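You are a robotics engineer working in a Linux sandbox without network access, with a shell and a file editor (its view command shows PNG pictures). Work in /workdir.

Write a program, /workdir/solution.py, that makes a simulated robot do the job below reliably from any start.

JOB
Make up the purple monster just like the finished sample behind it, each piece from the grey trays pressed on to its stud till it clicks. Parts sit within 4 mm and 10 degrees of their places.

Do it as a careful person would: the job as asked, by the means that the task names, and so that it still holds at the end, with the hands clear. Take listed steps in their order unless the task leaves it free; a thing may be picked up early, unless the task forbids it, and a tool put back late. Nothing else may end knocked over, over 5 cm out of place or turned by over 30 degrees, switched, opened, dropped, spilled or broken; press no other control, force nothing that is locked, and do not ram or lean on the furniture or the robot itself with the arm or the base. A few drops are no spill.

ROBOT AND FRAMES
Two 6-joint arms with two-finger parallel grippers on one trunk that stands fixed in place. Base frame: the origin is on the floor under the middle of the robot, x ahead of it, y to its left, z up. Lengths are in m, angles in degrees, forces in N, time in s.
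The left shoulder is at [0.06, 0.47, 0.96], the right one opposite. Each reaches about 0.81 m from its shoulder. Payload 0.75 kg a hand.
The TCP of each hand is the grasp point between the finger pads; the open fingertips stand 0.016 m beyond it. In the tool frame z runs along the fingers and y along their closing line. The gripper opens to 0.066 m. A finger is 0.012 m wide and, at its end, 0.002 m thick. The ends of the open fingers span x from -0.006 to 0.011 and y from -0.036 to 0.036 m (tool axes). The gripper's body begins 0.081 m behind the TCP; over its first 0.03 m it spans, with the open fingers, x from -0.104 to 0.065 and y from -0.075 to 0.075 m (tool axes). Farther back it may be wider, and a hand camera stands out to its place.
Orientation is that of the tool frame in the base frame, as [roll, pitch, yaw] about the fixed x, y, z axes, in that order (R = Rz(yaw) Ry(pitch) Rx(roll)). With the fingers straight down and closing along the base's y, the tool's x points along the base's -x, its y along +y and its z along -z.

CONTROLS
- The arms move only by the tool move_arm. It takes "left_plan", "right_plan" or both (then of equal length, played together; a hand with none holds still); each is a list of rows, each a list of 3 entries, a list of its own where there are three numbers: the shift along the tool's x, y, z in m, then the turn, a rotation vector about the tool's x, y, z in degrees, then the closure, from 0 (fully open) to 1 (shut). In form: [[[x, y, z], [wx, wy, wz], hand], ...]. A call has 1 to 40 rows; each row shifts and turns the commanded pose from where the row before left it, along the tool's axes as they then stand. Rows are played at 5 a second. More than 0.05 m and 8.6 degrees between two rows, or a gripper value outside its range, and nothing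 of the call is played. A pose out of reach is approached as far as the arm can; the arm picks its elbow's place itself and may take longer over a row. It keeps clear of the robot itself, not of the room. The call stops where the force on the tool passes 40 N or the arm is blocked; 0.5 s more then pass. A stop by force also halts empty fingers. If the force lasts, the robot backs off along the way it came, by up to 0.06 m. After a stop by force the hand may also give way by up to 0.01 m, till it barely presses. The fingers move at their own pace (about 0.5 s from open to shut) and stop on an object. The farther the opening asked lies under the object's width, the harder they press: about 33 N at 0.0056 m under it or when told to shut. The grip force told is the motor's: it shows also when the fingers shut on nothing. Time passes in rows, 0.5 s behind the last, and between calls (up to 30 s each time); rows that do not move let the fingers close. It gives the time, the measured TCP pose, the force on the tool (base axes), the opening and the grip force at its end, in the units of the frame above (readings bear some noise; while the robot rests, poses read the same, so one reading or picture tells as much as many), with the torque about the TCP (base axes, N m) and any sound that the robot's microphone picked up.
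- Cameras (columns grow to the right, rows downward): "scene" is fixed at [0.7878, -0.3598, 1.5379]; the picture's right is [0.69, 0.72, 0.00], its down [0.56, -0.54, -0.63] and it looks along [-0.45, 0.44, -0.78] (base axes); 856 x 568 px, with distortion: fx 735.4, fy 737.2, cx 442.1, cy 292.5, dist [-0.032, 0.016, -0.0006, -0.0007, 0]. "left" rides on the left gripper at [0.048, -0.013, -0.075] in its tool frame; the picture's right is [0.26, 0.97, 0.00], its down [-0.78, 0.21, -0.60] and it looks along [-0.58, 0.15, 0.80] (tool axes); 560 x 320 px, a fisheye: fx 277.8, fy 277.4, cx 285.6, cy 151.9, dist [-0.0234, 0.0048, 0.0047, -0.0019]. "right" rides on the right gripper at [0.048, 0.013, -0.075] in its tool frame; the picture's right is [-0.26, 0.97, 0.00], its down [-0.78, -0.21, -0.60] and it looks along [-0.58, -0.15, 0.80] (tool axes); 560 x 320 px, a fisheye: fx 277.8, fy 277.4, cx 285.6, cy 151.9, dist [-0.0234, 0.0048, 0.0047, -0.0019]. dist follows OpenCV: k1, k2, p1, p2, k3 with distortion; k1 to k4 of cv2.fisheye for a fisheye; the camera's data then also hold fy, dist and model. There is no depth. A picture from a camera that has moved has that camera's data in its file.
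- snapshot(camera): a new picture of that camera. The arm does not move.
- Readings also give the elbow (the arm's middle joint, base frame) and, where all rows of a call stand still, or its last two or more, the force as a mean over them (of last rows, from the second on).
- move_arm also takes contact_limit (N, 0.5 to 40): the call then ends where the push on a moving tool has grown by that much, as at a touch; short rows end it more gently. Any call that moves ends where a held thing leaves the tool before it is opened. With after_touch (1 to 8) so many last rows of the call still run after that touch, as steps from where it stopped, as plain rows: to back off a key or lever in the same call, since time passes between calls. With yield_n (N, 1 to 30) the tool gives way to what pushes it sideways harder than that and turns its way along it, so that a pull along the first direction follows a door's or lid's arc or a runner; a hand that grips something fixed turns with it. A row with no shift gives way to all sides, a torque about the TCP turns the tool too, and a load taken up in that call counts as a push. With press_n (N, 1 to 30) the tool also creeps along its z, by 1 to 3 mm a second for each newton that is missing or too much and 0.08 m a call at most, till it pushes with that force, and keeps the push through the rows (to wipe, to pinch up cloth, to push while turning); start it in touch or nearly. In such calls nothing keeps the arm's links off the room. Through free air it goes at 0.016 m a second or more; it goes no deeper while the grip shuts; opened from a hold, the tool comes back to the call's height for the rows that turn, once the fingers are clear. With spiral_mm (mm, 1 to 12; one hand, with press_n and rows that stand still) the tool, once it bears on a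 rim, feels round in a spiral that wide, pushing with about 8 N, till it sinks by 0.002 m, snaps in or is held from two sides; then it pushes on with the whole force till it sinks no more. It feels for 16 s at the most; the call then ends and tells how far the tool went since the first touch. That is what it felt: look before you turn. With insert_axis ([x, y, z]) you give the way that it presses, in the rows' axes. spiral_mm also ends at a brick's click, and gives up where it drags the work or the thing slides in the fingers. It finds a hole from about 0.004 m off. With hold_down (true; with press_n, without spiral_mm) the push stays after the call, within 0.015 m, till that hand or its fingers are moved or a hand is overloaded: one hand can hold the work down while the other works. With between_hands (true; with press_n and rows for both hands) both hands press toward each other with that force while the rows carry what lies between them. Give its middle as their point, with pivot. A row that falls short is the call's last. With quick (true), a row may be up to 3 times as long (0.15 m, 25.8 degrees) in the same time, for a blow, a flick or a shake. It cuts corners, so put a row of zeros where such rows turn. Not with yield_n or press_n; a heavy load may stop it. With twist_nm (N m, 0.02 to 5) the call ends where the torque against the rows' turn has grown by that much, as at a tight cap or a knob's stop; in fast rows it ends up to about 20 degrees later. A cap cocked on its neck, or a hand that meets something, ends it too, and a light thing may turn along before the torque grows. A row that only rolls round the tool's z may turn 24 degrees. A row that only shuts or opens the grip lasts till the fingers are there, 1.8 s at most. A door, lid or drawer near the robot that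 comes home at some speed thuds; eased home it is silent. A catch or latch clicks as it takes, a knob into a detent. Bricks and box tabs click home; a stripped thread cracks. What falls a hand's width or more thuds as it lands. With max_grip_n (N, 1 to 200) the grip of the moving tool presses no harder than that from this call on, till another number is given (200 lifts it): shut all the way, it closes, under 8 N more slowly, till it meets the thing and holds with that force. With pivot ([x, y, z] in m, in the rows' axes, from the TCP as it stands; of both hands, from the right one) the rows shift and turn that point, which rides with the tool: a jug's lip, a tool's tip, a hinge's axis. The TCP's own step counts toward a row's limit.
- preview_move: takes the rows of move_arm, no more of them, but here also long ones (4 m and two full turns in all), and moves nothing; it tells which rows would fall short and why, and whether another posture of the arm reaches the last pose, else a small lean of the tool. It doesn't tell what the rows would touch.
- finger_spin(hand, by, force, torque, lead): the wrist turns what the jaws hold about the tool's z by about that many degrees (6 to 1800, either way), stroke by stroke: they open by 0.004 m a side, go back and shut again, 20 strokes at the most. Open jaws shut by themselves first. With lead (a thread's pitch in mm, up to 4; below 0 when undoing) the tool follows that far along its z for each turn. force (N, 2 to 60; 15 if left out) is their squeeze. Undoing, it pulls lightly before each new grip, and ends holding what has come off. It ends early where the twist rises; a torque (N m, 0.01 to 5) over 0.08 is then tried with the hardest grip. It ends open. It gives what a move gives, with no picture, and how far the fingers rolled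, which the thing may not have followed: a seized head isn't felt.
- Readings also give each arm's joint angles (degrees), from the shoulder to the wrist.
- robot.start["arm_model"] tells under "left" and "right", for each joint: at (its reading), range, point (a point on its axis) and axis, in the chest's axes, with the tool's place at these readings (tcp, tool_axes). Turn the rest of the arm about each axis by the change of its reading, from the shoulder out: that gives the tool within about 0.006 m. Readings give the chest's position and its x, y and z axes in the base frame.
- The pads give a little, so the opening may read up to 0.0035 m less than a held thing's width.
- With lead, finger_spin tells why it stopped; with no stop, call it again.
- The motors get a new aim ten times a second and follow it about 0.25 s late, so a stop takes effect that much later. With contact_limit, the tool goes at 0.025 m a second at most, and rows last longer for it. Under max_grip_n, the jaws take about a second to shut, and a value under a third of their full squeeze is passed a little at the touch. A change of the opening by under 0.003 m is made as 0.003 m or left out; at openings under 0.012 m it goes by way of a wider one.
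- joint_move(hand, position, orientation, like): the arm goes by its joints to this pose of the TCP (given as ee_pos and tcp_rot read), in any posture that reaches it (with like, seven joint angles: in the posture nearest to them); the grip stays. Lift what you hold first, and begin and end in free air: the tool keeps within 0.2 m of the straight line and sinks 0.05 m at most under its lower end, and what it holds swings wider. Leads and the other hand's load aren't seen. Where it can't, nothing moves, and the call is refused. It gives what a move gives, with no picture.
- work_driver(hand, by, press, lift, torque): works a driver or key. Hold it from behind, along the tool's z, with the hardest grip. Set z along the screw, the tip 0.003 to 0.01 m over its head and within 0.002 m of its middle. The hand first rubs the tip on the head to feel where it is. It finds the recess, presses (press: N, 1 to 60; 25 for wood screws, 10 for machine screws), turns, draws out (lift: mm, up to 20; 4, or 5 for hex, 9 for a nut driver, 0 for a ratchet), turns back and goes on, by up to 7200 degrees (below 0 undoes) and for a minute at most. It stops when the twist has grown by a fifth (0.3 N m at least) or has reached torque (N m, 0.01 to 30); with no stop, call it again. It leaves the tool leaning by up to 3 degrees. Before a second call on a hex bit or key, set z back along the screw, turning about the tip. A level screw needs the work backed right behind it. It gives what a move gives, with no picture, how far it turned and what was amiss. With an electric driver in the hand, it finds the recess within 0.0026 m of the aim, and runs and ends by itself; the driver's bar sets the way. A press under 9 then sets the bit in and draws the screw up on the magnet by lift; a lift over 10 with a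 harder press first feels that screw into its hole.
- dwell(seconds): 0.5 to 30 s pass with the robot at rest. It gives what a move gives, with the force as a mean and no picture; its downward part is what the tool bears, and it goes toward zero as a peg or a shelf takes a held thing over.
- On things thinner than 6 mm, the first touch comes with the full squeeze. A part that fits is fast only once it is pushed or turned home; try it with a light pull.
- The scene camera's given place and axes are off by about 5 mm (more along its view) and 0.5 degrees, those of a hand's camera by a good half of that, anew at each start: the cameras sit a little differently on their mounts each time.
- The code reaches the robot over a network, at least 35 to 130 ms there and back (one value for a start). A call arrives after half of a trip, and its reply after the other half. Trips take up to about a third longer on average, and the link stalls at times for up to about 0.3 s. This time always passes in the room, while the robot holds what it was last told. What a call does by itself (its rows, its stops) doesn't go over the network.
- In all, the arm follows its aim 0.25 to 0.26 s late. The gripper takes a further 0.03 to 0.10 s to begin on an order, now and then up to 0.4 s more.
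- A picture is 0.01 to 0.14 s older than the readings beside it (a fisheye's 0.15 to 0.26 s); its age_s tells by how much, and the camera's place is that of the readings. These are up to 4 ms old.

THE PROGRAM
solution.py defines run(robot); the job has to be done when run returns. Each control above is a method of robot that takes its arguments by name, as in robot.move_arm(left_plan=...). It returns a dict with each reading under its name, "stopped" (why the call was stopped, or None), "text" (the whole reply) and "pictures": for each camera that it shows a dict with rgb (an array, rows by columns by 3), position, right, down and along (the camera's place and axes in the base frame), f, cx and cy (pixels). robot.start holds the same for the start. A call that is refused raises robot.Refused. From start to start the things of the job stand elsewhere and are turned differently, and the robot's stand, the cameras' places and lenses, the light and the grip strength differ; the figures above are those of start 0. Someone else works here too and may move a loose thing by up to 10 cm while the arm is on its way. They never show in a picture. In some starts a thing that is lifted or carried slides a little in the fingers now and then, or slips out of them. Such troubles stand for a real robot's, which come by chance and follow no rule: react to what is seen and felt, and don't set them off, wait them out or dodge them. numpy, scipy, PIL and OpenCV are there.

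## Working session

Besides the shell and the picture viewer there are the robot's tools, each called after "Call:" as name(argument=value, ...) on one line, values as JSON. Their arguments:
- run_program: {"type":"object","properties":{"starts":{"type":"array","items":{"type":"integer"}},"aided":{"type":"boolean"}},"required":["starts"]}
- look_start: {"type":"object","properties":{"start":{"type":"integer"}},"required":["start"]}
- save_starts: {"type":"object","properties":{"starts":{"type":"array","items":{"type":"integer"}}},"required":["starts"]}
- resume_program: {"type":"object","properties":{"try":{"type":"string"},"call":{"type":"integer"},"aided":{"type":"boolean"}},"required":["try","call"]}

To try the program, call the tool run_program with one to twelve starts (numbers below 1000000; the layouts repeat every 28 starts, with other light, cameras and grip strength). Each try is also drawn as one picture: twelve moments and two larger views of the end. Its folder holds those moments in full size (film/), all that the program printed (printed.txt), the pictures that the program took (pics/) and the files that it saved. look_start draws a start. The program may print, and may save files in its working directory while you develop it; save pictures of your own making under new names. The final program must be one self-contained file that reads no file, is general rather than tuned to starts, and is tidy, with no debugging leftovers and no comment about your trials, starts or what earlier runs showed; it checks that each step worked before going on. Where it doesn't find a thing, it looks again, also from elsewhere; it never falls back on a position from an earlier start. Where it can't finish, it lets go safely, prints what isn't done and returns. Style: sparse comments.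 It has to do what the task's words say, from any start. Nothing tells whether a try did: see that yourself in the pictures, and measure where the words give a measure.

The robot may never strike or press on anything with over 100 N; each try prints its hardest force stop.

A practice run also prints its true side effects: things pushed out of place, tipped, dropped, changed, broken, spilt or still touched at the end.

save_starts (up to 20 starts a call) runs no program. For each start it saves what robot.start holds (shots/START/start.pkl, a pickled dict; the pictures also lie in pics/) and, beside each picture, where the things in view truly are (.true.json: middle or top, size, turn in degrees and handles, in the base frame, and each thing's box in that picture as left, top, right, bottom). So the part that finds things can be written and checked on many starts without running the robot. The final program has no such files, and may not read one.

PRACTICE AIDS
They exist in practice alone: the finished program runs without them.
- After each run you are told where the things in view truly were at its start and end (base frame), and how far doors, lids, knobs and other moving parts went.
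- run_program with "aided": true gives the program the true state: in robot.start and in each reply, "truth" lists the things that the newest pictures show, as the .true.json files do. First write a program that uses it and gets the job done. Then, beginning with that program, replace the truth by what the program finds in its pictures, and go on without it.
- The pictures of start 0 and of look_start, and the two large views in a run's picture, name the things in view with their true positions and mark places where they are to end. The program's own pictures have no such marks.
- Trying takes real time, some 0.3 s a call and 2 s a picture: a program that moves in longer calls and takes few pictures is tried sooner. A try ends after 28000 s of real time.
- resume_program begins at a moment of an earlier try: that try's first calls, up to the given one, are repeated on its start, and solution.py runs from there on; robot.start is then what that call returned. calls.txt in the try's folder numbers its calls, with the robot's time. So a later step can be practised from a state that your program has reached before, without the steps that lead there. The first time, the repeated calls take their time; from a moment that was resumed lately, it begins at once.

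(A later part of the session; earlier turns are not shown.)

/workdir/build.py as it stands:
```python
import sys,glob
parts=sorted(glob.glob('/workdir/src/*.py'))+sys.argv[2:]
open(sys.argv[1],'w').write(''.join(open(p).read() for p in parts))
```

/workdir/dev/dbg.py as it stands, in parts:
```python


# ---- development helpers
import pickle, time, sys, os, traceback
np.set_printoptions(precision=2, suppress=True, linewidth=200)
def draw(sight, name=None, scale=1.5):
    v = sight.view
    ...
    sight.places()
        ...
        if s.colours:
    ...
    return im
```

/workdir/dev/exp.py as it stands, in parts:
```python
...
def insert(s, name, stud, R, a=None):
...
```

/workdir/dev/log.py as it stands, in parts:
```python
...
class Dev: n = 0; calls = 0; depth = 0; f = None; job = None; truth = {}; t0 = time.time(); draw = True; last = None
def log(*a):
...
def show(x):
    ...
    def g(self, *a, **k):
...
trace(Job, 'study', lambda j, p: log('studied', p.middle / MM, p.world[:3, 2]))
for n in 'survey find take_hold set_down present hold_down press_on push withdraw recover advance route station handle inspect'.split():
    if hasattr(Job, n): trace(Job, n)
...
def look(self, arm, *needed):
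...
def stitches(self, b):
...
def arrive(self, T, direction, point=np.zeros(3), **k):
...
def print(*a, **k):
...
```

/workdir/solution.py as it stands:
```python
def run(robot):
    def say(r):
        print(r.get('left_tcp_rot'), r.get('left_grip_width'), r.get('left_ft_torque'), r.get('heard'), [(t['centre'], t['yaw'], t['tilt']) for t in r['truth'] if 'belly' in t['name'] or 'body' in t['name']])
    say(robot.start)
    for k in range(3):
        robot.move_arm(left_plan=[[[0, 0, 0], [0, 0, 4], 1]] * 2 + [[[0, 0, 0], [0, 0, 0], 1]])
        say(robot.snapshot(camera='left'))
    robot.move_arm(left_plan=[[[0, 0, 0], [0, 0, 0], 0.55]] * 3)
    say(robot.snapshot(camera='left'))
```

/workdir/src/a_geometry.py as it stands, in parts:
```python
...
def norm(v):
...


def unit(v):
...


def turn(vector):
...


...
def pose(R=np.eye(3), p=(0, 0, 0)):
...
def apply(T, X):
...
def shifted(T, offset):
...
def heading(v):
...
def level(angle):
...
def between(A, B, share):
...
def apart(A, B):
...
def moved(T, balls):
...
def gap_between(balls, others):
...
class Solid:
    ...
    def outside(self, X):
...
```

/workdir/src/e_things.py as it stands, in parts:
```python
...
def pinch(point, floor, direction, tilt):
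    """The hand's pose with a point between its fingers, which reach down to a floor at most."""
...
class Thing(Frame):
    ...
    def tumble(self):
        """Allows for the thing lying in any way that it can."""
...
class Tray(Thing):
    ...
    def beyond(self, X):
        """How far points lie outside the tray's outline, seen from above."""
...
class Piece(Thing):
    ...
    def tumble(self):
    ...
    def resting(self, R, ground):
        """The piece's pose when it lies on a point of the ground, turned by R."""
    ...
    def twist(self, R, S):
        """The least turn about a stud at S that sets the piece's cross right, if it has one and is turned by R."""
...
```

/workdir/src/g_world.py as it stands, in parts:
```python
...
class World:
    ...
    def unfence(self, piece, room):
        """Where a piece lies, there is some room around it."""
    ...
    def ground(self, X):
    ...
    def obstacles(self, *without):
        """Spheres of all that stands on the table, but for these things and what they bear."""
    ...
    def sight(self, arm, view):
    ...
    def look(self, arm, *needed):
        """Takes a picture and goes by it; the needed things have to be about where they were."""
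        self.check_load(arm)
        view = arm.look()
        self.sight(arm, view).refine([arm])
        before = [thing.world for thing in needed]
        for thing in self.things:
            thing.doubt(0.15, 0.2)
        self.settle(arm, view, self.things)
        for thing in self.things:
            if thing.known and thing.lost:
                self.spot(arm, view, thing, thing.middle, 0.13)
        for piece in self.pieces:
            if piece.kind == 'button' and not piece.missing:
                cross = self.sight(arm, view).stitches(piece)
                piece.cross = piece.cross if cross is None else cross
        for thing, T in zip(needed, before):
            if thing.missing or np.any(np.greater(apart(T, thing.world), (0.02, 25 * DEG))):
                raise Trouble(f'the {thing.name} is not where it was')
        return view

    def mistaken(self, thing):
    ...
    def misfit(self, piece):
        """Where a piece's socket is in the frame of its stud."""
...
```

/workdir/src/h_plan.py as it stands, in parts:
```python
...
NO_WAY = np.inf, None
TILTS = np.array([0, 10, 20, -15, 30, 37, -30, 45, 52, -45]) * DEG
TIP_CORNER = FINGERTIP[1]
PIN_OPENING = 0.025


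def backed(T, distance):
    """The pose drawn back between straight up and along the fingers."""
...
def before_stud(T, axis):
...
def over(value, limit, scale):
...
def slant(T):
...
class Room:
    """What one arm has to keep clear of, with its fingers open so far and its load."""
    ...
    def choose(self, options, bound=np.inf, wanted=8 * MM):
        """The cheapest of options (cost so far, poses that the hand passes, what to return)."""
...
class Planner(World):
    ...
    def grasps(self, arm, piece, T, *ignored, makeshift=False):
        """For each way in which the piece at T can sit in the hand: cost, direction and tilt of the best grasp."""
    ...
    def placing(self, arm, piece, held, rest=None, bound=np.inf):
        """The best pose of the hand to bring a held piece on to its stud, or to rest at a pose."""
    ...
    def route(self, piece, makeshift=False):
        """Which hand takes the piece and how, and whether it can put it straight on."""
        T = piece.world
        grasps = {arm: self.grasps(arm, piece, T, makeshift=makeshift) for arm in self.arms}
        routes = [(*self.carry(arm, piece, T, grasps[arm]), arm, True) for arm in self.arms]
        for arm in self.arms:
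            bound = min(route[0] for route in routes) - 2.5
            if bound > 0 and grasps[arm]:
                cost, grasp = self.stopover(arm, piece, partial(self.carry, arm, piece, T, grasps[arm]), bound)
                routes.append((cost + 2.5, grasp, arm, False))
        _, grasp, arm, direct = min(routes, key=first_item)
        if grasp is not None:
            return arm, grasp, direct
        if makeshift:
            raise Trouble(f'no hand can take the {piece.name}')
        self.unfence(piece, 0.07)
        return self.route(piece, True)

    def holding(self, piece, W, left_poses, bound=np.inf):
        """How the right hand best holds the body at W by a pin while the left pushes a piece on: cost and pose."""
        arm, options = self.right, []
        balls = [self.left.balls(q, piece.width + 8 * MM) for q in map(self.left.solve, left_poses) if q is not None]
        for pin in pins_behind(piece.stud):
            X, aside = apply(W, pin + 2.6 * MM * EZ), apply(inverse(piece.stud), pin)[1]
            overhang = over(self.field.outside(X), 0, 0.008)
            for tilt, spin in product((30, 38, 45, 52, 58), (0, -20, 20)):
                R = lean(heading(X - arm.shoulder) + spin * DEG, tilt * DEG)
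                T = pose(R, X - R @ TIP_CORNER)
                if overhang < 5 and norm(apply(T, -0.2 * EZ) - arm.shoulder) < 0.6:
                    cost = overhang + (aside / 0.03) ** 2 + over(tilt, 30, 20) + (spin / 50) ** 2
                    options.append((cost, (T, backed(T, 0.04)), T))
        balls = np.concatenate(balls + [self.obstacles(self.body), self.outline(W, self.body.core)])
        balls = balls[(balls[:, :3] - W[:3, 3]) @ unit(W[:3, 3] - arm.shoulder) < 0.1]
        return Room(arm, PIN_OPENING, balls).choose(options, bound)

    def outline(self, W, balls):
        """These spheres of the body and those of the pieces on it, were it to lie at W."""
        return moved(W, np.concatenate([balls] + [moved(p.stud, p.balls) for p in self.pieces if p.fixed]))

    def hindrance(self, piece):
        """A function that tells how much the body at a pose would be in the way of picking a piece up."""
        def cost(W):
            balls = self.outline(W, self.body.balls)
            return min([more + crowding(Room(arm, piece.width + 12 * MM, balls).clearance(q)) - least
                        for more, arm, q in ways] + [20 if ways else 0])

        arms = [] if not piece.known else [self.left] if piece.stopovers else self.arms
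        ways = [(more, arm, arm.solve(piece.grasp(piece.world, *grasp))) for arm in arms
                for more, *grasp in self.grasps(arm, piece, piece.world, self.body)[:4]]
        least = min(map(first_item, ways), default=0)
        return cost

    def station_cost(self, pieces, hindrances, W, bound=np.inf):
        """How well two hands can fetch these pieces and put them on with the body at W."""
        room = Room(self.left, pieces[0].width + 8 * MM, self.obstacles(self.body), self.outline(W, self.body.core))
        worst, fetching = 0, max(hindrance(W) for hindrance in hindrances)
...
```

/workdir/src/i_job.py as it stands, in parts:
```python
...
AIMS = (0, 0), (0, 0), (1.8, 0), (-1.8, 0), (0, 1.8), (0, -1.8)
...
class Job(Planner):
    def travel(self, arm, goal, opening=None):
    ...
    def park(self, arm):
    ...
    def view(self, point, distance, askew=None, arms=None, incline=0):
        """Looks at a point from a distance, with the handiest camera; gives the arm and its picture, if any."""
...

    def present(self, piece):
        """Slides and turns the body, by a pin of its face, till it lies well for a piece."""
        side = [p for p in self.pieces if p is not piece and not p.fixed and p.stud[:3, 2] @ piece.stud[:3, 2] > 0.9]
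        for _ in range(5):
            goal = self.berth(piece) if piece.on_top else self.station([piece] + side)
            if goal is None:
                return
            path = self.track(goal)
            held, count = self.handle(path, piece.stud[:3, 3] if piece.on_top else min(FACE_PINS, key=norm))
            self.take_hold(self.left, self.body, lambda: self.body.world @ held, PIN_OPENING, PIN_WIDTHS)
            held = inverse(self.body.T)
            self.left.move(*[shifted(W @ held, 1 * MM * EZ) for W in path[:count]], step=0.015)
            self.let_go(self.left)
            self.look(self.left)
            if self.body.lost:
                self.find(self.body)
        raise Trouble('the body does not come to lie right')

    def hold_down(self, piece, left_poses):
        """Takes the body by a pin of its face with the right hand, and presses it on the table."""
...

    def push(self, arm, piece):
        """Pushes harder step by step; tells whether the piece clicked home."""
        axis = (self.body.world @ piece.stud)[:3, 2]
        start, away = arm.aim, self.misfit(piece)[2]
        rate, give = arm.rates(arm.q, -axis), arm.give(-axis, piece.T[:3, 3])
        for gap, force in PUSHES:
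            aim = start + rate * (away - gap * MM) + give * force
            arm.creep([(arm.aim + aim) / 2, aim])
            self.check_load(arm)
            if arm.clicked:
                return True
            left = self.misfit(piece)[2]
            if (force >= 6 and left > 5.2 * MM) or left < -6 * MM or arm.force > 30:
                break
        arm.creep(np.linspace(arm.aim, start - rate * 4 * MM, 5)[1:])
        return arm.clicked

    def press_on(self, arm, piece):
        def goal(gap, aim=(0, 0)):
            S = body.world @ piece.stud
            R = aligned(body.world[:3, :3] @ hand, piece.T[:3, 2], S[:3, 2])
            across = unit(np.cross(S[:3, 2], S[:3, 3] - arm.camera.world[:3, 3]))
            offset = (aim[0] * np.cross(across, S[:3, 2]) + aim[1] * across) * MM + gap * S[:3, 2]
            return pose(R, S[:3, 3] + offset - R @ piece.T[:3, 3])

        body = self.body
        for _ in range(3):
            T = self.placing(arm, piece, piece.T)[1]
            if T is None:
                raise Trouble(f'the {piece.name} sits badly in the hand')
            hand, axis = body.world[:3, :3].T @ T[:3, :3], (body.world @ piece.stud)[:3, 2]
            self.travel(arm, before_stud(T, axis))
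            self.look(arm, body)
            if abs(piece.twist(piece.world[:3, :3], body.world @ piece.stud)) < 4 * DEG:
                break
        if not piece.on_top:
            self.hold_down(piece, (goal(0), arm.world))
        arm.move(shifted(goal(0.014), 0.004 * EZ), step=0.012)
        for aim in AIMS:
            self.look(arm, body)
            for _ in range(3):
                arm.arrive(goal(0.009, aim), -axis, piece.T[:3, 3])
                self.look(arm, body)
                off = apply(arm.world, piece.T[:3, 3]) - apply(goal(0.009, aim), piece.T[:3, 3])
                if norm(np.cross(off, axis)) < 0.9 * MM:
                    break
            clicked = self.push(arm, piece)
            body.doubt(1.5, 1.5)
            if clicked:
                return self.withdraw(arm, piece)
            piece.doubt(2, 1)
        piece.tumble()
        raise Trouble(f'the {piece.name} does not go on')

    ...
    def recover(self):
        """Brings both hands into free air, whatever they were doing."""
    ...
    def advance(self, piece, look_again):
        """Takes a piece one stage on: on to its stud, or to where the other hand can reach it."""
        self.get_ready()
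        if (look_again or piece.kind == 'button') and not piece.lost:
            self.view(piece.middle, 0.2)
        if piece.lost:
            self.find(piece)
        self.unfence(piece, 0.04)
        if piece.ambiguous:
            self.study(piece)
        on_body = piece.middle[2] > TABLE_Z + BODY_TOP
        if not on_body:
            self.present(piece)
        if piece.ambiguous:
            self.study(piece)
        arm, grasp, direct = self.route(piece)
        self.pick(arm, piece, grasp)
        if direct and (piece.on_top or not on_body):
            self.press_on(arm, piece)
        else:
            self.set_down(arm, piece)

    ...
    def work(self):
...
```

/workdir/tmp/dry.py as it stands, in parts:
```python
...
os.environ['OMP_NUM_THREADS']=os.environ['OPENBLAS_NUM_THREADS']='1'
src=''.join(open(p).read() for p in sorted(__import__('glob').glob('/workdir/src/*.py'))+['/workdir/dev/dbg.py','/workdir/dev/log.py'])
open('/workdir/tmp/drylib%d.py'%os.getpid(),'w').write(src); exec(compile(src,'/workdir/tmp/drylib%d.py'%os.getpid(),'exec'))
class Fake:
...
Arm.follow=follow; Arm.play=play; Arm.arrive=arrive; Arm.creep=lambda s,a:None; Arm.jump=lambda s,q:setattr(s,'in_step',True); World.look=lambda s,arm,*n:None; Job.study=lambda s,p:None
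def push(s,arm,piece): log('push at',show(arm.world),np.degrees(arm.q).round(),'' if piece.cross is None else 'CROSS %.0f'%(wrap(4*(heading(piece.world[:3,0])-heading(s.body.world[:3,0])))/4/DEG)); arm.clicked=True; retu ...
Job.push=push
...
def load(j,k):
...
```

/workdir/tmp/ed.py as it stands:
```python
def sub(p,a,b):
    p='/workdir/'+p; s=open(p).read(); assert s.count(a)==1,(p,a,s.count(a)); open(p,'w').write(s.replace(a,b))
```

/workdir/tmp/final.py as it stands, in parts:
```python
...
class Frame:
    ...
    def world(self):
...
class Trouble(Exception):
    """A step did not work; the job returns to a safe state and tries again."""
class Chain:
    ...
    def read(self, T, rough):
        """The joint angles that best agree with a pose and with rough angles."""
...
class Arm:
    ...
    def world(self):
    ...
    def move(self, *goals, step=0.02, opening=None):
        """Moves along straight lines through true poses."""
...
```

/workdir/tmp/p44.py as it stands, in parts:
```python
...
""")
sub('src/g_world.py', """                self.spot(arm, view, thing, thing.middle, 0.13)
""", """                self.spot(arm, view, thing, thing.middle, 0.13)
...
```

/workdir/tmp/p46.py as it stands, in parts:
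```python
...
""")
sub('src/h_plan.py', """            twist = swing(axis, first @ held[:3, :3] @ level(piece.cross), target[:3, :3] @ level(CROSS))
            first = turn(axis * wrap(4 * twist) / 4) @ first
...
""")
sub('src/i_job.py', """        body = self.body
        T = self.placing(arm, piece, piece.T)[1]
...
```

```bash
cd /workdir && cp -r src old/src10 && python - <<'E'
import sys; sys.path.insert(0,'tmp')
from ed import sub
sub('src/g_world.py', """        for piece in self.pieces:
            if piece.kind == 'button' and not piece.missing:
                cross = self.sight(arm, view).stitches(piece)
                piece.cross = piece.cross if cross is None else cross
        for thing, T in zip(needed, before):
            if thing.missing or np.any(np.greater(apart(T, thing.world), (0.02, 25 * DEG))):
                raise Trouble(f'the {thing.name} is not where it was')
        return view
""", """        self.read_crosses(arm, view)
        for thing, T in zip(needed, before):
            if thing.missing or np.any(np.greater(apart(T, thing.world), (0.02, 25 * DEG))):
                raise Trouble(f'the {thing.name} is not where it was')
        return view

    def read_crosses(self, arm, view):
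        for piece in self.pieces:
            if piece.kind == 'button' and not piece.missing:
                cross = self.sight(arm, view).stitches(piece)
                piece.cross = piece.cross if cross is None else cross
""")
sub('src/i_job.py', '''    def push(self, arm, piece):
        """Pushes harder step by step; tells whether the piece clicked home."""
''', '''    def push(self, arm, piece, askew):
        """Pushes harder step by step, unless the piece turns askew; tells whether it clicked home."""
''')
sub('src/i_job.py', """            left = self.misfit(piece)[2]
            if (force >= 6 and left > 5.2 * MM) or left < -6 * MM or arm.force > 30:
""", """            if piece.kind == 'button':
                self.read_crosses(arm, arm.look())
            left = self.misfit(piece)[2]
            if (force >= 6 and left > 5.2 * MM) or left < -6 * MM or arm.force > 30 or askew():
""")
sub('src/i_job.py', """    def press_on(self, arm, piece):
        def goal(gap, aim=(0, 0)):
""", '''    def press_on(self, arm, piece, slack=5 * DEG):
        """Puts a held piece on its stud; it begins anew when a button's cross would be off by more than slack."""
        def goal(gap, aim=(0, 0)):
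''')
sub('src/i_job.py', """        body = self.body
        for _ in range(3):
            T = self.placing(arm, piece, piece.T)[1]
            if T is None:
                raise Trouble(f'the {piece.name} sits badly in the hand')
            hand, axis = body.world[:3, :3].T @ T[:3, :3], (body.world @ piece.stud)[:3, 2]
            self.travel(arm, before_stud(T, axis))
            self.look(arm, body)
            if abs(piece.twist(piece.world[:3, :3], body.world @ piece.stud)) < 4 * DEG:
                break
        if not piece.on_top:
            self.hold_down(piece, (goal(0), arm.world))
        arm.move(shifted(goal(0.014), 0.004 * EZ), step=0.012)
        for aim in AIMS:
            self.look(arm, body)
            for _ in range(3):
                arm.arrive(goal(0.009, aim), -axis, piece.T[:3, 3])
                self.look(arm, body)
                off = apply(arm.world, piece.T[:3, 3]) - apply(goal(0.009, aim), piece.T[:3, 3])
                if norm(np.cross(off, axis)) < 0.9 * MM:
                    break
            clicked = self.push(arm, piece)
""", """        def askew():
            return abs(piece.twist((goal(0) @ piece.T)[:3, :3], body.world @ piece.stud)) > slack

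        body, T = self.body, self.placing(arm, piece, piece.T)[1]
        if T is None:
            raise Trouble(f'the {piece.name} sits badly in the hand')
        hand, axis = body.world[:3, :3].T @ T[:3, :3], (body.world @ piece.stud)[:3, 2]
        self.travel(arm, before_stud(T, axis))
        self.look(arm, body)
        if not piece.on_top:
            self.hold_down(piece, (goal(0), arm.world))
        arm.move(shifted(goal(0.014), 0.004 * EZ), step=0.012)
        for aim in AIMS:
            for tries in range(4):
                self.look(arm, body)
                if askew():
                    return self.press_on(arm, piece, 1.4 * slack)
                off = apply(arm.world, piece.T[:3, 3]) - apply(goal(0.009, aim), piece.T[:3, 3])
                if tries == 3 or (tries and norm(np.cross(off, axis)) < 0.9 * MM):
                    break
                arm.arrive(goal(0.009, aim), -axis, piece.T[:3, 3])
            clicked = self.push(arm, piece, askew)
""")
sub('src/h_plan.py', """PIN_OPENING = 0.025
""", """PIN_OPENING = 0.025
SHOVE_OPENING = 0.008
""")
sub('src/h_plan.py', '''        """Which hand takes the piece and how, and whether it can put it straight on."""''',
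 '''        """Which hand takes the piece and how, and whether it can put it straight on; None if neither can."""''')
sub('src/h_plan.py', """        if makeshift:
            raise Trouble(f'no hand can take the {piece.name}')
        self.unfence(piece, 0.07)
        return self.route(piece, True)
""", '''        self.unfence(piece, 0.07)
        return None if makeshift else self.route(piece, True)

    def slides(self, piece):
        """Free ways to slide a piece or one of its neighbours: the cost, which piece and its shift."""
        own, found = moved(piece.world, piece.balls), []
        for other in self.pieces:
            balls, standing, axis = moved(other.world, other.balls), self.obstacles(other), other.world[:3, 2]
            if not other.parent and not other.lost and gap_between(balls, own) < 0.02:
                for angle, far in product(np.arange(12) * 30 * DEG, (0.02, 0.035, 0.05)):
                    shift = far * level(heading(axis) + angle)
                    gaps = [gap_between(moved(pose(p=part), balls), standing) for part in np.linspace(0, shift, 7)]
                    if min(gaps) > min(gaps[0], 0) - 1.5 * MM:
                        astray = over(self.field.outside(other.middle + shift), -0.02, 0.015)
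                        found.append((20 * far + 3 * abs(np.sin(angle)) * norm(axis[:2]) + astray, other, shift))
        return sorted(found, key=first_item)

    def pushing(self, arm, piece, shift):
        """How a hand best slides a piece along with its fingertips: the cost, and its first and last pose."""
        skin, way, options = apply(piece.world, piece.skin), unit(shift), []
        X = piece.middle - way * (((piece.middle - skin) @ way).max() + 0.014)
        room = Room(arm, SHOVE_OPENING, self.obstacles())
        for spin, tilt in product((0, 180, 90, -90), (0, 20, 37, -15)):
            A = pinch(X, skin[:, 2].min() + 3.5 * MM, heading(way) + spin * DEG, tilt * DEG)
            B = shifted(A, shift + 6 * MM * way)
            cost = room.cost([A, backed(A, 0.04)], 4 * MM) + slant(A) + (spin % 180 > 0)
            options.append((cost, (between(A, B, 0.5), B, backed(B, 0.045)), (A, B)))
        return Room(arm, SHOVE_OPENING, self.obstacles(piece)).choose(options, wanted=4 * MM)

    def freeing(self, piece):
        """The best push to free a hemmed-in piece: the arm, the piece that it pushes and the hand's two poses."""
        best = NO_WAY
        for cost, other, shift in self.slides(piece):
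            if cost + 1 >= best[0]:
                break
            before, other.T = other.T, shifted(other.T, shift)
            cost += min([np.inf] + [grasp[0] for arm in self.arms for grasp in self.grasps(arm, piece, piece.world)])
            other.T = before
            for arm in self.arms:
                if cost < best[0]:
                    more, poses = self.pushing(arm, other, shift)
                    best = min(best, (cost + more, (arm, other, poses)), key=first_item)
        if best[1] is None:
            raise Trouble(f'no hand can take the {piece.name}')
        return best[1]
''')
sub('src/i_job.py', """    def present(self, piece):
""", '''    def shove(self, arm, piece, poses):
        """Slides a piece along with the fingertips, and looks where it has got to."""
        before = piece.middle
        self.park(arm.other)
        self.travel(arm, backed(poses[0], 0.04), SHOVE_OPENING)
        self.look(arm, piece)
        start, end = (shifted(T, piece.middle - before) for T in poses)
        arm.move(backed(start, 0.008), step=0.01)
        arm.arrive(start, -EZ, tolerance=1.5 * MM, tries=2)
        piece.tumble()
        piece.T, piece.lost = shifted(piece.T, (end - start)[:3, 3]), True
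        arm.move(end, step=0.005)
        arm.move(backed(end, 0.045), step=0.012)
        self.view(piece.middle, 0.2)

    def present(self, piece):
''')
sub('src/i_job.py', '''        """Takes a piece one stage on: on to its stud, or to where the other hand can reach it."""''',
'''        """Takes a piece one stage on: on to its stud, or to where a hand can take it better."""''')
sub('src/i_job.py', """        arm, grasp, direct = self.route(piece)
""", """        route = self.route(piece)
        if route is None:
            return self.shove(*self.freeing(piece))
        arm, grasp, direct = route
""")
sub('tmp/dry.py', "def push(s,arm,piece):", "def push(s,arm,piece,*a):")
sub('dev/log.py', "'survey find take_hold", "'freeing shove survey find take_hold")
E
cat > tmp/dry4.py <<'E'
# pieces put next to other things
from dry import *
import io,contextlib,collections
_shove=Job.shove
def shove(s,arm,piece,poses):
    _shove(s,arm,piece,poses); piece.lost=False; piece.tumbled=False
    piece.T=shifted(piece.T,-6*MM*unit((poses[1]-poses[0])[:3,3])+np.r_[R.normal(size=2)*.003,0])
Job.shove=shove
def crowd(j,rng,p):
    for _ in range(3000):
        o=rng.choice([q for q in j.pieces if q is not p and not q.fixed]); c=p.middle
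        if norm(o.middle-c)>.12: continue
        X=o.middle+level(rng.random()*6.3)*rng.uniform(.015,.06)
        T=p.resting(turn(EZ*rng.normal()*15*DEG)@p.world[:3,:3],np.r_[X[:2],j.ground(X)])
        if 0<gap_between(moved(T,p.balls),j.obstacles(p)) and gap_between(moved(T,p.balls),moved(o.world,o.balls))<3*MM:
            p.T=T; log('MOVED',p.name,'to',o.name,show(T)); return
for seed in map(int,sys.argv[1:]):
    k=seed%28; R=np.random.default_rng(seed)
    Dev.f=open(f'/workdir/tmp/dry{seed}.txt','w'); Dev.calls=0; t0=time.time(); j=Job(Fake(k)); load(j,k); j.survey=lambda:None; j.inspect=lambda:[]
    for p in R.choice(j.pieces,5,replace=False): crowd(j,R,p)
    with contextlib.redirect_stdout(io.StringIO()): j.work()
    Dev.f.flush(); L=open(f'/workdir/tmp/dry{seed}.txt').read()
    print(seed,[p.name for p in j.pieces if not p.fixed] or '','d%d r%d s%d %.0fs'%(L.count('handle'),L.count('set_down'),L.count(' shove '),time.time()-t0),dict(collections.Counter(l.split(None,1)[1].strip()[8:60] for l in L.splitlines() if 'TROUBLE' in l or 'Traceback' in l)) or '',flush=True)
E
cd tmp; (timeout 560 python dry4.py 23 300 301 302 303 304 305 > dA.txt 2>&1 & timeout 560 python dry4.py 18 310 311 312 313 314 315 > dB.txt 2>&1; wait); cat dA.txt dB.txt; grep -h -A1 " freeing " dry23.txt dry18.txt dry3[01]?.txt | grep -v "^--" | cut -c1-150 | head -40
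```

```text
23  d4 r3 s1 30s 
300  d5 r5 s1 34s 
301 ['first horn'] d5 r6 s0 58s {'no hand can take the first horn': 12}
302  d4 r4 s0 32s 
303  d4 r2 s0 25s 
304  d4 r4 s0 34s 
305  d4 r8 s1 33s 
18  d6 r0 s0 23s 
310  d4 r3 s2 38s 
311  d4 r3 s1 29s 
312  d4 r4 s2 38s 
313  d5 r7 s1 44s 
314  d4 r3 s0 32s 
315  d4 r5 s0 26s 
  11  freeing red-handed arm
  11   -> [left red-handed arm [<319 521 774 h61 t0> <296 533 774 h61 t0>]] 0.9s
 166  freeing yellow-handed arm
 166   -> [left yellow-footed leg [<406 497 774 h-1 t0> <380 498 774 h-1 t0>]] 0.2s
  84  freeing first horn
  84   TROUBLE no hand can take the first horn
  87  freeing first horn
  87   TROUBLE no hand can take the first horn
  90  freeing first horn
  90   TROUBLE no hand can take the first horn
  93  freeing first horn
  93   TROUBLE no hand can take the first horn
 274  freeing first horn
 274   TROUBLE no hand can take the first horn
 277  freeing first horn
 277   TROUBLE no hand can take the first horn
 280  freeing first horn
 280   TROUBLE no hand can take the first horn
 283  freeing first horn
 283   TROUBLE no hand can take the first horn
 285  freeing first horn
 285   TROUBLE no hand can take the first horn
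 288  freeing first horn
 288   TROUBLE no hand can take the first horn
 291  freeing first horn
 291   TROUBLE no hand can take the first horn
 294  freeing first horn
 294   TROUBLE no hand can take the first horn
  11  freeing red-handed arm
  11   -> [left red-handed arm [<412 554 774 h94 t0> <468 558 774 h94 t0>]] 0.2s
  11  freeing yellow-handed arm
  11   -> [left yellow-footed leg [<257 545 774 h-5 t0> <283 542 774 h-5 t0>]] 0.1s
  76  freeing first horn
  76   -> [left first horn [<382 579 774 h-9 t0> <391 635 774 h-9 t0>]] 1.4s
 200  freeing red-footed leg
 200   -> [left yellow-footed leg [<264 515 774 h-11 t0> <304 507 774 h-11 t0>]] 0.3s
  11  freeing yellow-handed arm
  11   -> [left yellow-footed leg [<290 454 774 h37 t0> <334 487 774 h37 t0>]] 1.1s
  90  freeing first horn
  90   -> [left first horn [<423 472 774 h6 t0> <419 513 774 h6 t0>]] 1.3s
```

```bash
cd /workdir/tmp && grep "MOVED" dry301.txt; cat > a5.py <<'E'
from dry import *
exec(open('dry4.py').read().split('for seed')[0].split('\n',2)[2])
seed=301;k=seed%28; R=np.random.default_rng(seed)
Dev.f=open('/dev/null','w'); j=Job(Fake(k)); load(j,k)
for p in R.choice(j.pieces,5,replace=False): crowd(j,R,p)
p=[p for p in j.pieces if p.name=='first horn'][0]
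print(p.middle,p.world[:3,2],j.trays[0].beyond(p.middle),j.field.outside(p.middle), j.trays[0].middle)
for q in j.pieces:
    if q is not p and norm(q.middle-p.middle)<.09: print(q.name,q.middle,q.world[:3,2],gap_between(moved(q.world,q.balls),moved(p.world,p.balls)))
j.unfence(p,.07)
print(j.grasps(j.left,p,p.world),j.grasps(j.left,p,p.world,*[q for q in j.pieces]))
for c,o,s in j.slides(p):
    b=o.T;o.T=shifted(b,s); g=j.grasps(j.left,p,p.world); o.T=b
    print('%.1f'%c,o.name,(s/MM).round(),'%.1f'%g[0][0] if g else None,'%.1f'%j.pushing(j.left,o,s)[0])
E
python a5.py
```

```text
   0 MOVED red-footed leg to red-handed arm <226 485 768 h-90 t90>
   0 MOVED first small eye to second small eye <265 -246 754 h-99 t0>
   0 MOVED red-handed arm to yellow-handed arm <278 370 765 h-98 t90>
   0 MOVED first ear to nose <328 -244 767 h-82 t90>
   0 MOVED first horn to yellow-footed leg <218 438 764 h-92 t90>
[0.22 0.42 0.76] [-0.04 -1.    0.  ] -0.023233289558628634 -0.025806335098072286 [0.28 0.43 0.76]
yellow-handed arm [0.26 0.35 0.76] [1.   0.02 0.  ] 0.04308184054508397
red-footed leg [0.26 0.49 0.77] [1. 0. 0.] 0.03821211900712832
yellow-footed leg [0.26 0.4  0.77] [1.   0.02 0.  ] 0.0009195965544322674
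[] []
0.4 yellow-footed leg [20.  0.  0.] None inf
0.4 first horn [ 1. 20.  0.] None inf
0.7 yellow-footed leg [35.  1.  0.] None inf
0.7 first horn [ 1. 35.  0.] None inf
1.9 yellow-footed leg [17. 10.  0.] None 5.8
1.9 first horn [11. 17.  0.] None inf
1.9 yellow-footed leg [ 17. -10.   0.] None inf
2.0 first horn [-9. 18.  0.] None inf
2.2 yellow-footed leg [30. 18.  0.] None 5.8
2.2 first horn [19. 30.  0.] None inf
2.5 yellow-footed leg [43. 26.  0.] None 5.8
3.0 yellow-footed leg [-10. -17.   0.] None 2.0
3.0 yellow-footed leg [10. 17.  0.] None 10.5
3.3 yellow-footed leg [-17. -31.   0.] None 3.0
3.3 yellow-footed leg [17. 31.  0.] None 8.7
3.6 yellow-footed leg [24. 44.  0.] None 8.0
```

```bash
cd /workdir/tmp && cat > a6.py <<'E'
exec(open('a5.py').read().split("print(j.grasps")[0])
for q in j.pieces:
    if 'leg' in q.name or 'arm' in q.name: q.known=False; q.lost=True
arm=j.left
print('makeshift',j.grasps(arm,p,p.world,makeshift=True)[:2])
for c,o,s in j.slides(p):
    b=o.T;o.T=shifted(b,s); g=j.grasps(j.left,p,p.world); o.T=b
    skin,way=apply(o.world,o.skin),unit(s); X=o.middle-way*(((o.middle-skin)@way).max()+.014); room=Room(arm,.008,j.obstacles()); ok=[]
    for spin,tilt in product(range(0,360,30),(0,10,20,30,37,45,52,-15,-30,-45)):
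        A=pinch(X,skin[:,2].min()+3.5*MM,heading(way)+spin*DEG,tilt*DEG); cc=room.cost([A,backed(A,.04)],4*MM)
        if cc<99: ok.append((round(float(cc),1),spin,tilt))
    print('%.1f'%c,o.name,(s/MM).round(),'%.1f'%g[0][0] if g else None,sorted(ok)[:4])
E
python a6.py
```

```text
[0.22 0.42 0.76] [-0.04 -1.    0.  ] -0.023233289558628634 -0.025806335098072286 [0.28 0.43 0.76]
yellow-handed arm [0.26 0.35 0.76] [1.   0.02 0.  ] 0.04308184054508397
red-footed leg [0.26 0.49 0.77] [1. 0. 0.] 0.03821211900712832
yellow-footed leg [0.26 0.4  0.77] [1.   0.02 0.  ] 0.0009195965544322674
makeshift []
0.4 first horn [ -1. -20.   0.] None [(0.2, 90, -15), (2.8, 60, -30)]
0.4 first horn [ 1. 20.  0.] None [(0.0, 270, -30), (0.1, 240, -30), (0.5, 270, -15), (0.7, 300, -30)]
0.7 first horn [ -1. -35.   0.] None [(0.2, 90, -15), (2.8, 60, -30)]
0.7 first horn [ 1. 35.  0.] None [(0.0, 270, -30), (0.1, 240, -30), (0.5, 270, -15), (0.7, 300, -30)]
1.0 first horn [ -2. -50.   0.] None [(0.2, 90, -15), (2.8, 60, -30)]
1.0 first horn [ 2. 50.  0.] None [(0.0, 270, -30), (0.1, 240, -30), (0.5, 270, -15), (0.7, 300, -30)]
1.9 first horn [  9. -18.   0.] None [(3.1, 90, -30), (3.8, 60, -15)]
1.9 first horn [11. 17.  0.] None []
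2.0 first horn [-9. 18.  0.] None [(0.0, 240, -15), (0.9, 90, 20), (0.9, 90, 30), (0.9, 210, -30)]
2.2 first horn [ 16. -31.   0.] None [(3.1, 90, -30), (3.8, 60, -15)]
2.2 first horn [19. 30.  0.] None []
2.5 first horn [ 23. -44.   0.] None [(3.1, 90, -30), (3.8, 60, -15)]
2.5 first horn [27. 42.  0.] None []
3.0 first horn [ 17. -11.   0.] None [(2.5, 30, -30)]
3.0 first horn [18.  9.  0.] None []
3.3 first horn [ 30. -19.   0.] None [(2.5, 30, -30)]
3.3 first horn [31. 16.  0.] None []
3.4 first horn [20. -1.  0.] None [(3.5, 0, -30)]
3.6 first horn [ 42. -27.   0.] 11.9 [(2.5, 30, -30)]
3.6 first horn [44. 23.  0.] 8.6 []
3.7 first horn [35. -1.  0.] None [(3.5, 0, -30)]
4.0 first horn [50. -2.  0.] 1.9 [(3.5, 0, -30)]
```

```bash
cd /workdir && python - <<'E'
import sys; sys.path.insert(0,'tmp')
from ed import sub
sub('src/h_plan.py', """        for spin, tilt in product((0, 180, 90, -90), (0, 20, 37, -15)):
            A = pinch(X, skin[:, 2].min() + 3.5 * MM, heading(way) + spin * DEG, tilt * DEG)
""", """        for spin, tilt in product((0, 180, 90, -90), TILTS):
            A = pinch(X, skin[:, 2].min() + 3.5 * MM, heading(way) + spin * DEG, tilt)
""")
E
cat > dev/crowd.py <<'E'


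# pushes pieces against each other first, to try the recovery
_survey = Job.survey
def survey(self):
    _survey(self); P = {p.name: p for p in self.pieces}
    for a, b in (('yellow-handed arm', 'yellow-footed leg'), ('red-footed leg', 'red-handed arm'), ('first horn', 'yellow-footed leg'),
                 ('first ear', 'second ear'), ('orange button', 'first small eye'), ('big eye', 'nose'), ('blue button', 'first small eye')):
        try:
            a, b = P[a], P[b]; self.view(a.middle, .2)
            if a.lost or b.lost: continue
            way = unit((b.middle - a.middle) * [1, 1, 0]); others = self.obstacles(a)
            far = next(f for f in np.arange(0, .15, .001) if gap_between(moved(shifted(a.world, f * way), a.balls), others) < -1 * MM)
            (c, poses), arm = min(((self.pushing(arm, a, far * way), arm) for arm in self.arms), key=lambda x: x[0][0])
            if poses is None: continue
            self.shove(arm, a, poses)
            log('CROWDED', a.name, a.lost, a.middle / MM, a.world[:3, 2], 'gap %.1f' % (gap_between(moved(a.world, a.balls), self.obstacles(a)) / MM))
        except Trouble: self.recover()
Job.survey = survey
E
python build.py solution.py dev/dbg.py dev/log.py dev/crowd.py; cd tmp; timeout 300 python dry4.py 301
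```

```text
301 ['first horn'] d5 r5 s0 60s {'no hand can take the first horn': 12}
```

Call:
run_program(starts=[135,130,132,103], aided=true)

```text
start 135: the program ran to its end; ended at 3129 s after 1208 calls; force stops 3, the hardest at 41 N; side effects: none; picture: runs/041_start135/film.png
truly, at the start (base frame, m): monster body middle [0.406, 0.2, 0.771], turned 57.0 degrees; monster big eye middle [0.349, -0.131, 0.766], turned -83.0 degrees; monster nose middle [0.342, -0.077, 0.762], turned -83.0 degrees; monster small eye middle [0.248, 0.027, 0.765], turned -83.0 degrees; monster belly button middle [0.255, -0.028, 0.76], turned -83.0 degrees; monster horn middle [0.363, 0.564, 0.765], turned 88.0 degrees; monster ear middle [0.327, 0.037, 0.766], turned -83.0 degrees; monster yellow-handed arm middle [0.285, 0.427, 0.764], turned -89.0 degrees; monster red-footed leg middle [0.282, 0.592, 0.767], turned -89.0 degrees; monster small eye middle [0.262, -0.082, 0.765], turned -83.0 degrees; monster belly button middle [0.269, -0.137, 0.76], turned -83.0 degrees; monster horn middle [0.365, 0.469, 0.765], turned 88.0 degrees; monster ear middle [0.335, -0.022, 0.766], turned -83.0 degrees; monster red-handed arm middle [0.282, 0.537, 0.764], turned -89.0 degrees; monster yellow-footed leg middle [0.285, 0.482, 0.767], turned -89.0 degrees; face tray middle [0.299, -0.052, 0.755], turned -83.0 degrees
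truly, at the end (base frame, m): monster body middle [0.307, 0.201, 0.771], turned 161.0 degrees; monster big eye middle [0.294, 0.163, 0.808], turned -89.0 degrees; monster nose middle [0.305, 0.196, 0.804], turned 139.0 degrees; monster small eye middle [0.265, 0.184, 0.807], turned -157.0 degrees; monster belly button middle [0.339, 0.235, 0.801], turned 76.0 degrees; monster horn middle [0.301, 0.106, 0.771], turned -19.0 degrees; monster ear middle [0.227, 0.191, 0.771], turned 71.0 degrees; monster yellow-handed arm middle [0.395, 0.188, 0.771], turned -109.0 degrees; monster red-footed leg middle [0.364, 0.29, 0.771], turned -19.0 degrees; monster small eye middle [0.262, -0.086, 0.765], turned -82.0 degrees; monster belly button middle [0.266, -0.11, 0.76], turned -67.0 degrees; monster horn middle [0.253, 0.122, 0.771], turned -19.0 degrees; monster ear middle [0.364, 0.144, 0.771], turned -109.0 degrees; monster red-handed arm middle [0.229, 0.245, 0.771], turned 71.0 degrees; monster yellow-footed leg middle [0.317, 0.306, 0.771], turned -19.0 degrees; limb tray middle [0.313, 0.508, 0.755], turned -89.0 degrees
truly, parts that move: knitting mill crank turns from 0 (shut) to 360 (open) degrees: 0 at the start, 0 to 0 on the way, 0 at the end; counter reset button slides from 0 (shut) to 4 (open) mm: -0 at the start, -0 to -0 on the way, -0 at the end; row counter button slides from 0 (shut) to 4 (open) mm: -0 at the start, -0 to -0 on the way, -0 at the end
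Not done: orange button, first small eye

start 130: the program ran to its end; ended at 1665 s after 792 calls; force stops 0; side effects: none; picture: runs/041_start130/film.png
truly, at the start (base frame, m): monster body middle [0.339, 0.208, 0.771], turned 147.0 degrees; monster big eye middle [0.375, -0.16, 0.766], turned -95.0 degrees; monster nose middle [0.38, -0.105, 0.762], turned -95.0 degrees; monster small eye middle [0.311, 0.017, 0.765], turned -95.0 degrees; monster belly button middle [0.306, -0.038, 0.76], turned -95.0 degrees; monster horn middle [0.43, 0.583, 0.765], turned 89.0 degrees; monster ear middle [0.39, 0.01, 0.766], turned -95.0 degrees; monster yellow-handed arm middle [0.357, 0.444, 0.764], turned -87.0 degrees; monster red-footed leg middle [0.349, 0.609, 0.767], turned -87.0 degrees; monster small eye middle [0.301, -0.093, 0.765], turned -95.0 degrees; monster belly button middle [0.296, -0.148, 0.76], turned -95.0 degrees; monster horn middle [0.436, 0.488, 0.765], turned 89.0 degrees; monster ear middle [0.385, -0.05, 0.766], turned -95.0 degrees; monster red-handed arm middle [0.35, 0.554, 0.764], turned -87.0 degrees; monster yellow-footed leg middle [0.355, 0.499, 0.767], turned -87.0 degrees; face tray middle [0.343, -0.071, 0.755], turned -95.0 degrees
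truly, at the end (base frame, m): monster body middle [0.326, 0.182, 0.771], turned 162.0 degrees; monster big eye middle [0.314, 0.143, 0.808], turned -105.0 degrees; monster nose middle [0.325, 0.177, 0.804], turned -107.0 degrees; monster small eye middle [0.285, 0.164, 0.807], turned -90.0 degrees; monster belly button middle [0.357, 0.216, 0.801], turned -18.0 degrees; monster ear middle [0.247, 0.17, 0.771], turned 72.0 degrees; monster yellow-handed arm middle [0.415, 0.171, 0.771], turned -108.0 degrees; monster red-footed leg middle [0.381, 0.272, 0.771], turned -18.0 degrees; monster small eye middle [0.35, 0.143, 0.807], turned -62.0 degrees; monster belly button middle [0.321, 0.228, 0.801], turned -22.0 degrees; monster horn middle [0.274, 0.102, 0.771], turned -18.0 degrees; monster red-handed arm middle [0.248, 0.224, 0.771], turned 72.0 degrees; monster yellow-footed leg middle [0.334, 0.287, 0.771], turned -18.0 degrees; limb tray middle [0.382, 0.525, 0.755], turned -87.0 degrees; rubber stamp middle [0.525, -0.45, 0.789], turned 0.0 degrees; yarn oddment middle [0.52, 0.55, 0.766], turned -90.0 degrees
All pieces are on.

start 132: the program ran to its end; ended at 1817 s after 834 calls; force stops 0; side effects: none; picture: runs/041_start132/film.png
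truly, at the start (base frame, m): monster body middle [0.41, 0.211, 0.771], turned 38.0 degrees; monster big eye middle [0.395, -0.204, 0.766], turned -97.0 degrees; monster nose middle [0.401, -0.15, 0.762], turned -97.0 degrees; monster small eye middle [0.335, -0.026, 0.765], turned -97.0 degrees; monster belly button middle [0.328, -0.081, 0.76], turned -97.0 degrees; monster horn middle [0.44, 0.576, 0.765], turned 85.0 degrees; monster ear middle [0.414, -0.035, 0.766], turned -97.0 degrees; monster yellow-handed arm middle [0.355, 0.443, 0.764], turned -91.0 degrees; monster red-footed leg middle [0.361, 0.608, 0.767], turned -91.0 degrees; monster small eye middle [0.322, -0.135, 0.765], turned -97.0 degrees; monster belly button middle [0.316, -0.19, 0.76], turned -97.0 degrees; monster horn middle [0.438, 0.481, 0.765], turned 85.0 degrees; monster ear middle [0.407, -0.095, 0.766], turned -97.0 degrees; monster red-handed arm middle [0.358, 0.553, 0.764], turned -91.0 degrees; monster yellow-footed leg middle [0.358, 0.498, 0.767], turned -91.0 degrees; face tray middle [0.365, -0.115, 0.755], turned -97.0 degrees
truly, at the end (base frame, m): monster body middle [0.355, 0.144, 0.771], turned 162.0 degrees; monster big eye middle [0.343, 0.105, 0.808], turned -108.0 degrees; monster nose middle [0.354, 0.138, 0.804], turned 49.0 degrees; monster small eye middle [0.314, 0.126, 0.807], turned -92.0 degrees; monster belly button middle [0.387, 0.178, 0.801], turned -18.0 degrees; monster horn middle [0.351, 0.048, 0.771], turned 162.0 degrees; monster ear middle [0.413, 0.087, 0.771], turned -108.0 degrees; monster yellow-handed arm middle [0.444, 0.132, 0.771], turned -108.0 degrees; monster red-footed leg middle [0.411, 0.234, 0.771], turned -18.0 degrees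; monster small eye middle [0.379, 0.105, 0.807], turned -171.0 degrees; monster belly button middle [0.35, 0.19, 0.801], turned -108.0 degrees; monster horn middle [0.303, 0.064, 0.771], turned 162.0 degrees; monster ear middle [0.276, 0.132, 0.771], turned 72.0 degrees; monster red-handed arm middle [0.277, 0.186, 0.771], turned 72.0 degrees; monster yellow-footed leg middle [0.363, 0.249, 0.771], turned -18.0 degrees; limb tray middle [0.387, 0.523, 0.755], turned -91.0 degrees
All pieces are on.

start 103: the program ran to its end; ended at 1769 s after 802 calls; force stops 0; side effects: none; picture: runs/041_start103/film.png
truly, at the start (base frame, m): monster body middle [0.534, 0.317, 0.771], turned 78.0 degrees; monster big eye middle [0.489, -0.113, 0.766], turned -98.0 degrees; monster nose middle [0.497, -0.059, 0.762], turned -98.0 degrees; monster small eye middle [0.435, 0.066, 0.765], turned -98.0 degrees; monster belly button middle [0.427, 0.012, 0.76], turned -98.0 degrees; monster horn middle [0.534, 0.681, 0.765], turned 88.0 degrees; monster ear middle [0.514, 0.055, 0.766], turned -98.0 degrees; monster yellow-handed arm middle [0.456, 0.545, 0.764], turned -89.0 degrees; monster red-footed leg middle [0.454, 0.71, 0.767], turned -89.0 degrees; monster small eye middle [0.419, -0.042, 0.765], turned -98.0 degrees; monster belly button middle [0.411, -0.097, 0.76], turned -98.0 degrees; monster horn middle [0.537, 0.586, 0.765], turned 88.0 degrees; monster ear middle [0.506, -0.005, 0.766], turned -98.0 degrees; monster red-handed arm middle [0.453, 0.654, 0.764], turned -89.0 degrees; monster yellow-footed leg middle [0.457, 0.6, 0.767], turned -89.0 degrees; face tray middle [0.462, -0.024, 0.755], turned -98.0 degrees
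truly, at the end (base frame, m): monster body middle [0.415, 0.214, 0.771], turned 138.0 degrees; monster big eye middle [0.388, 0.184, 0.808], turned -23.0 degrees; monster nose middle [0.411, 0.21, 0.804], turned -157.0 degrees; monster small eye middle [0.37, 0.215, 0.807], turned -87.0 degrees; monster belly button middle [0.458, 0.233, 0.801], turned -42.0 degrees; monster horn middle [0.373, 0.129, 0.771], turned -42.0 degrees; monster ear middle [0.338, 0.236, 0.771], turned 48.0 degrees; monster yellow-handed arm middle [0.492, 0.168, 0.771], turned -132.0 degrees; monster red-footed leg middle [0.502, 0.274, 0.771], turned -42.0 degrees; monster small eye middle [0.421, 0.169, 0.807], turned -85.0 degrees; monster belly button middle [0.429, 0.258, 0.801], turned -46.0 degrees; monster horn middle [0.335, 0.162, 0.771], turned 138.0 degrees; monster ear middle [0.445, 0.139, 0.771], turned 48.0 degrees; monster red-handed arm middle [0.361, 0.285, 0.771], turned 48.0 degrees; monster yellow-footed leg middle [0.465, 0.307, 0.771], turned -42.0 degrees; limb tray middle [0.484, 0.625, 0.755], turned -88.0 degrees
All pieces are on.
```

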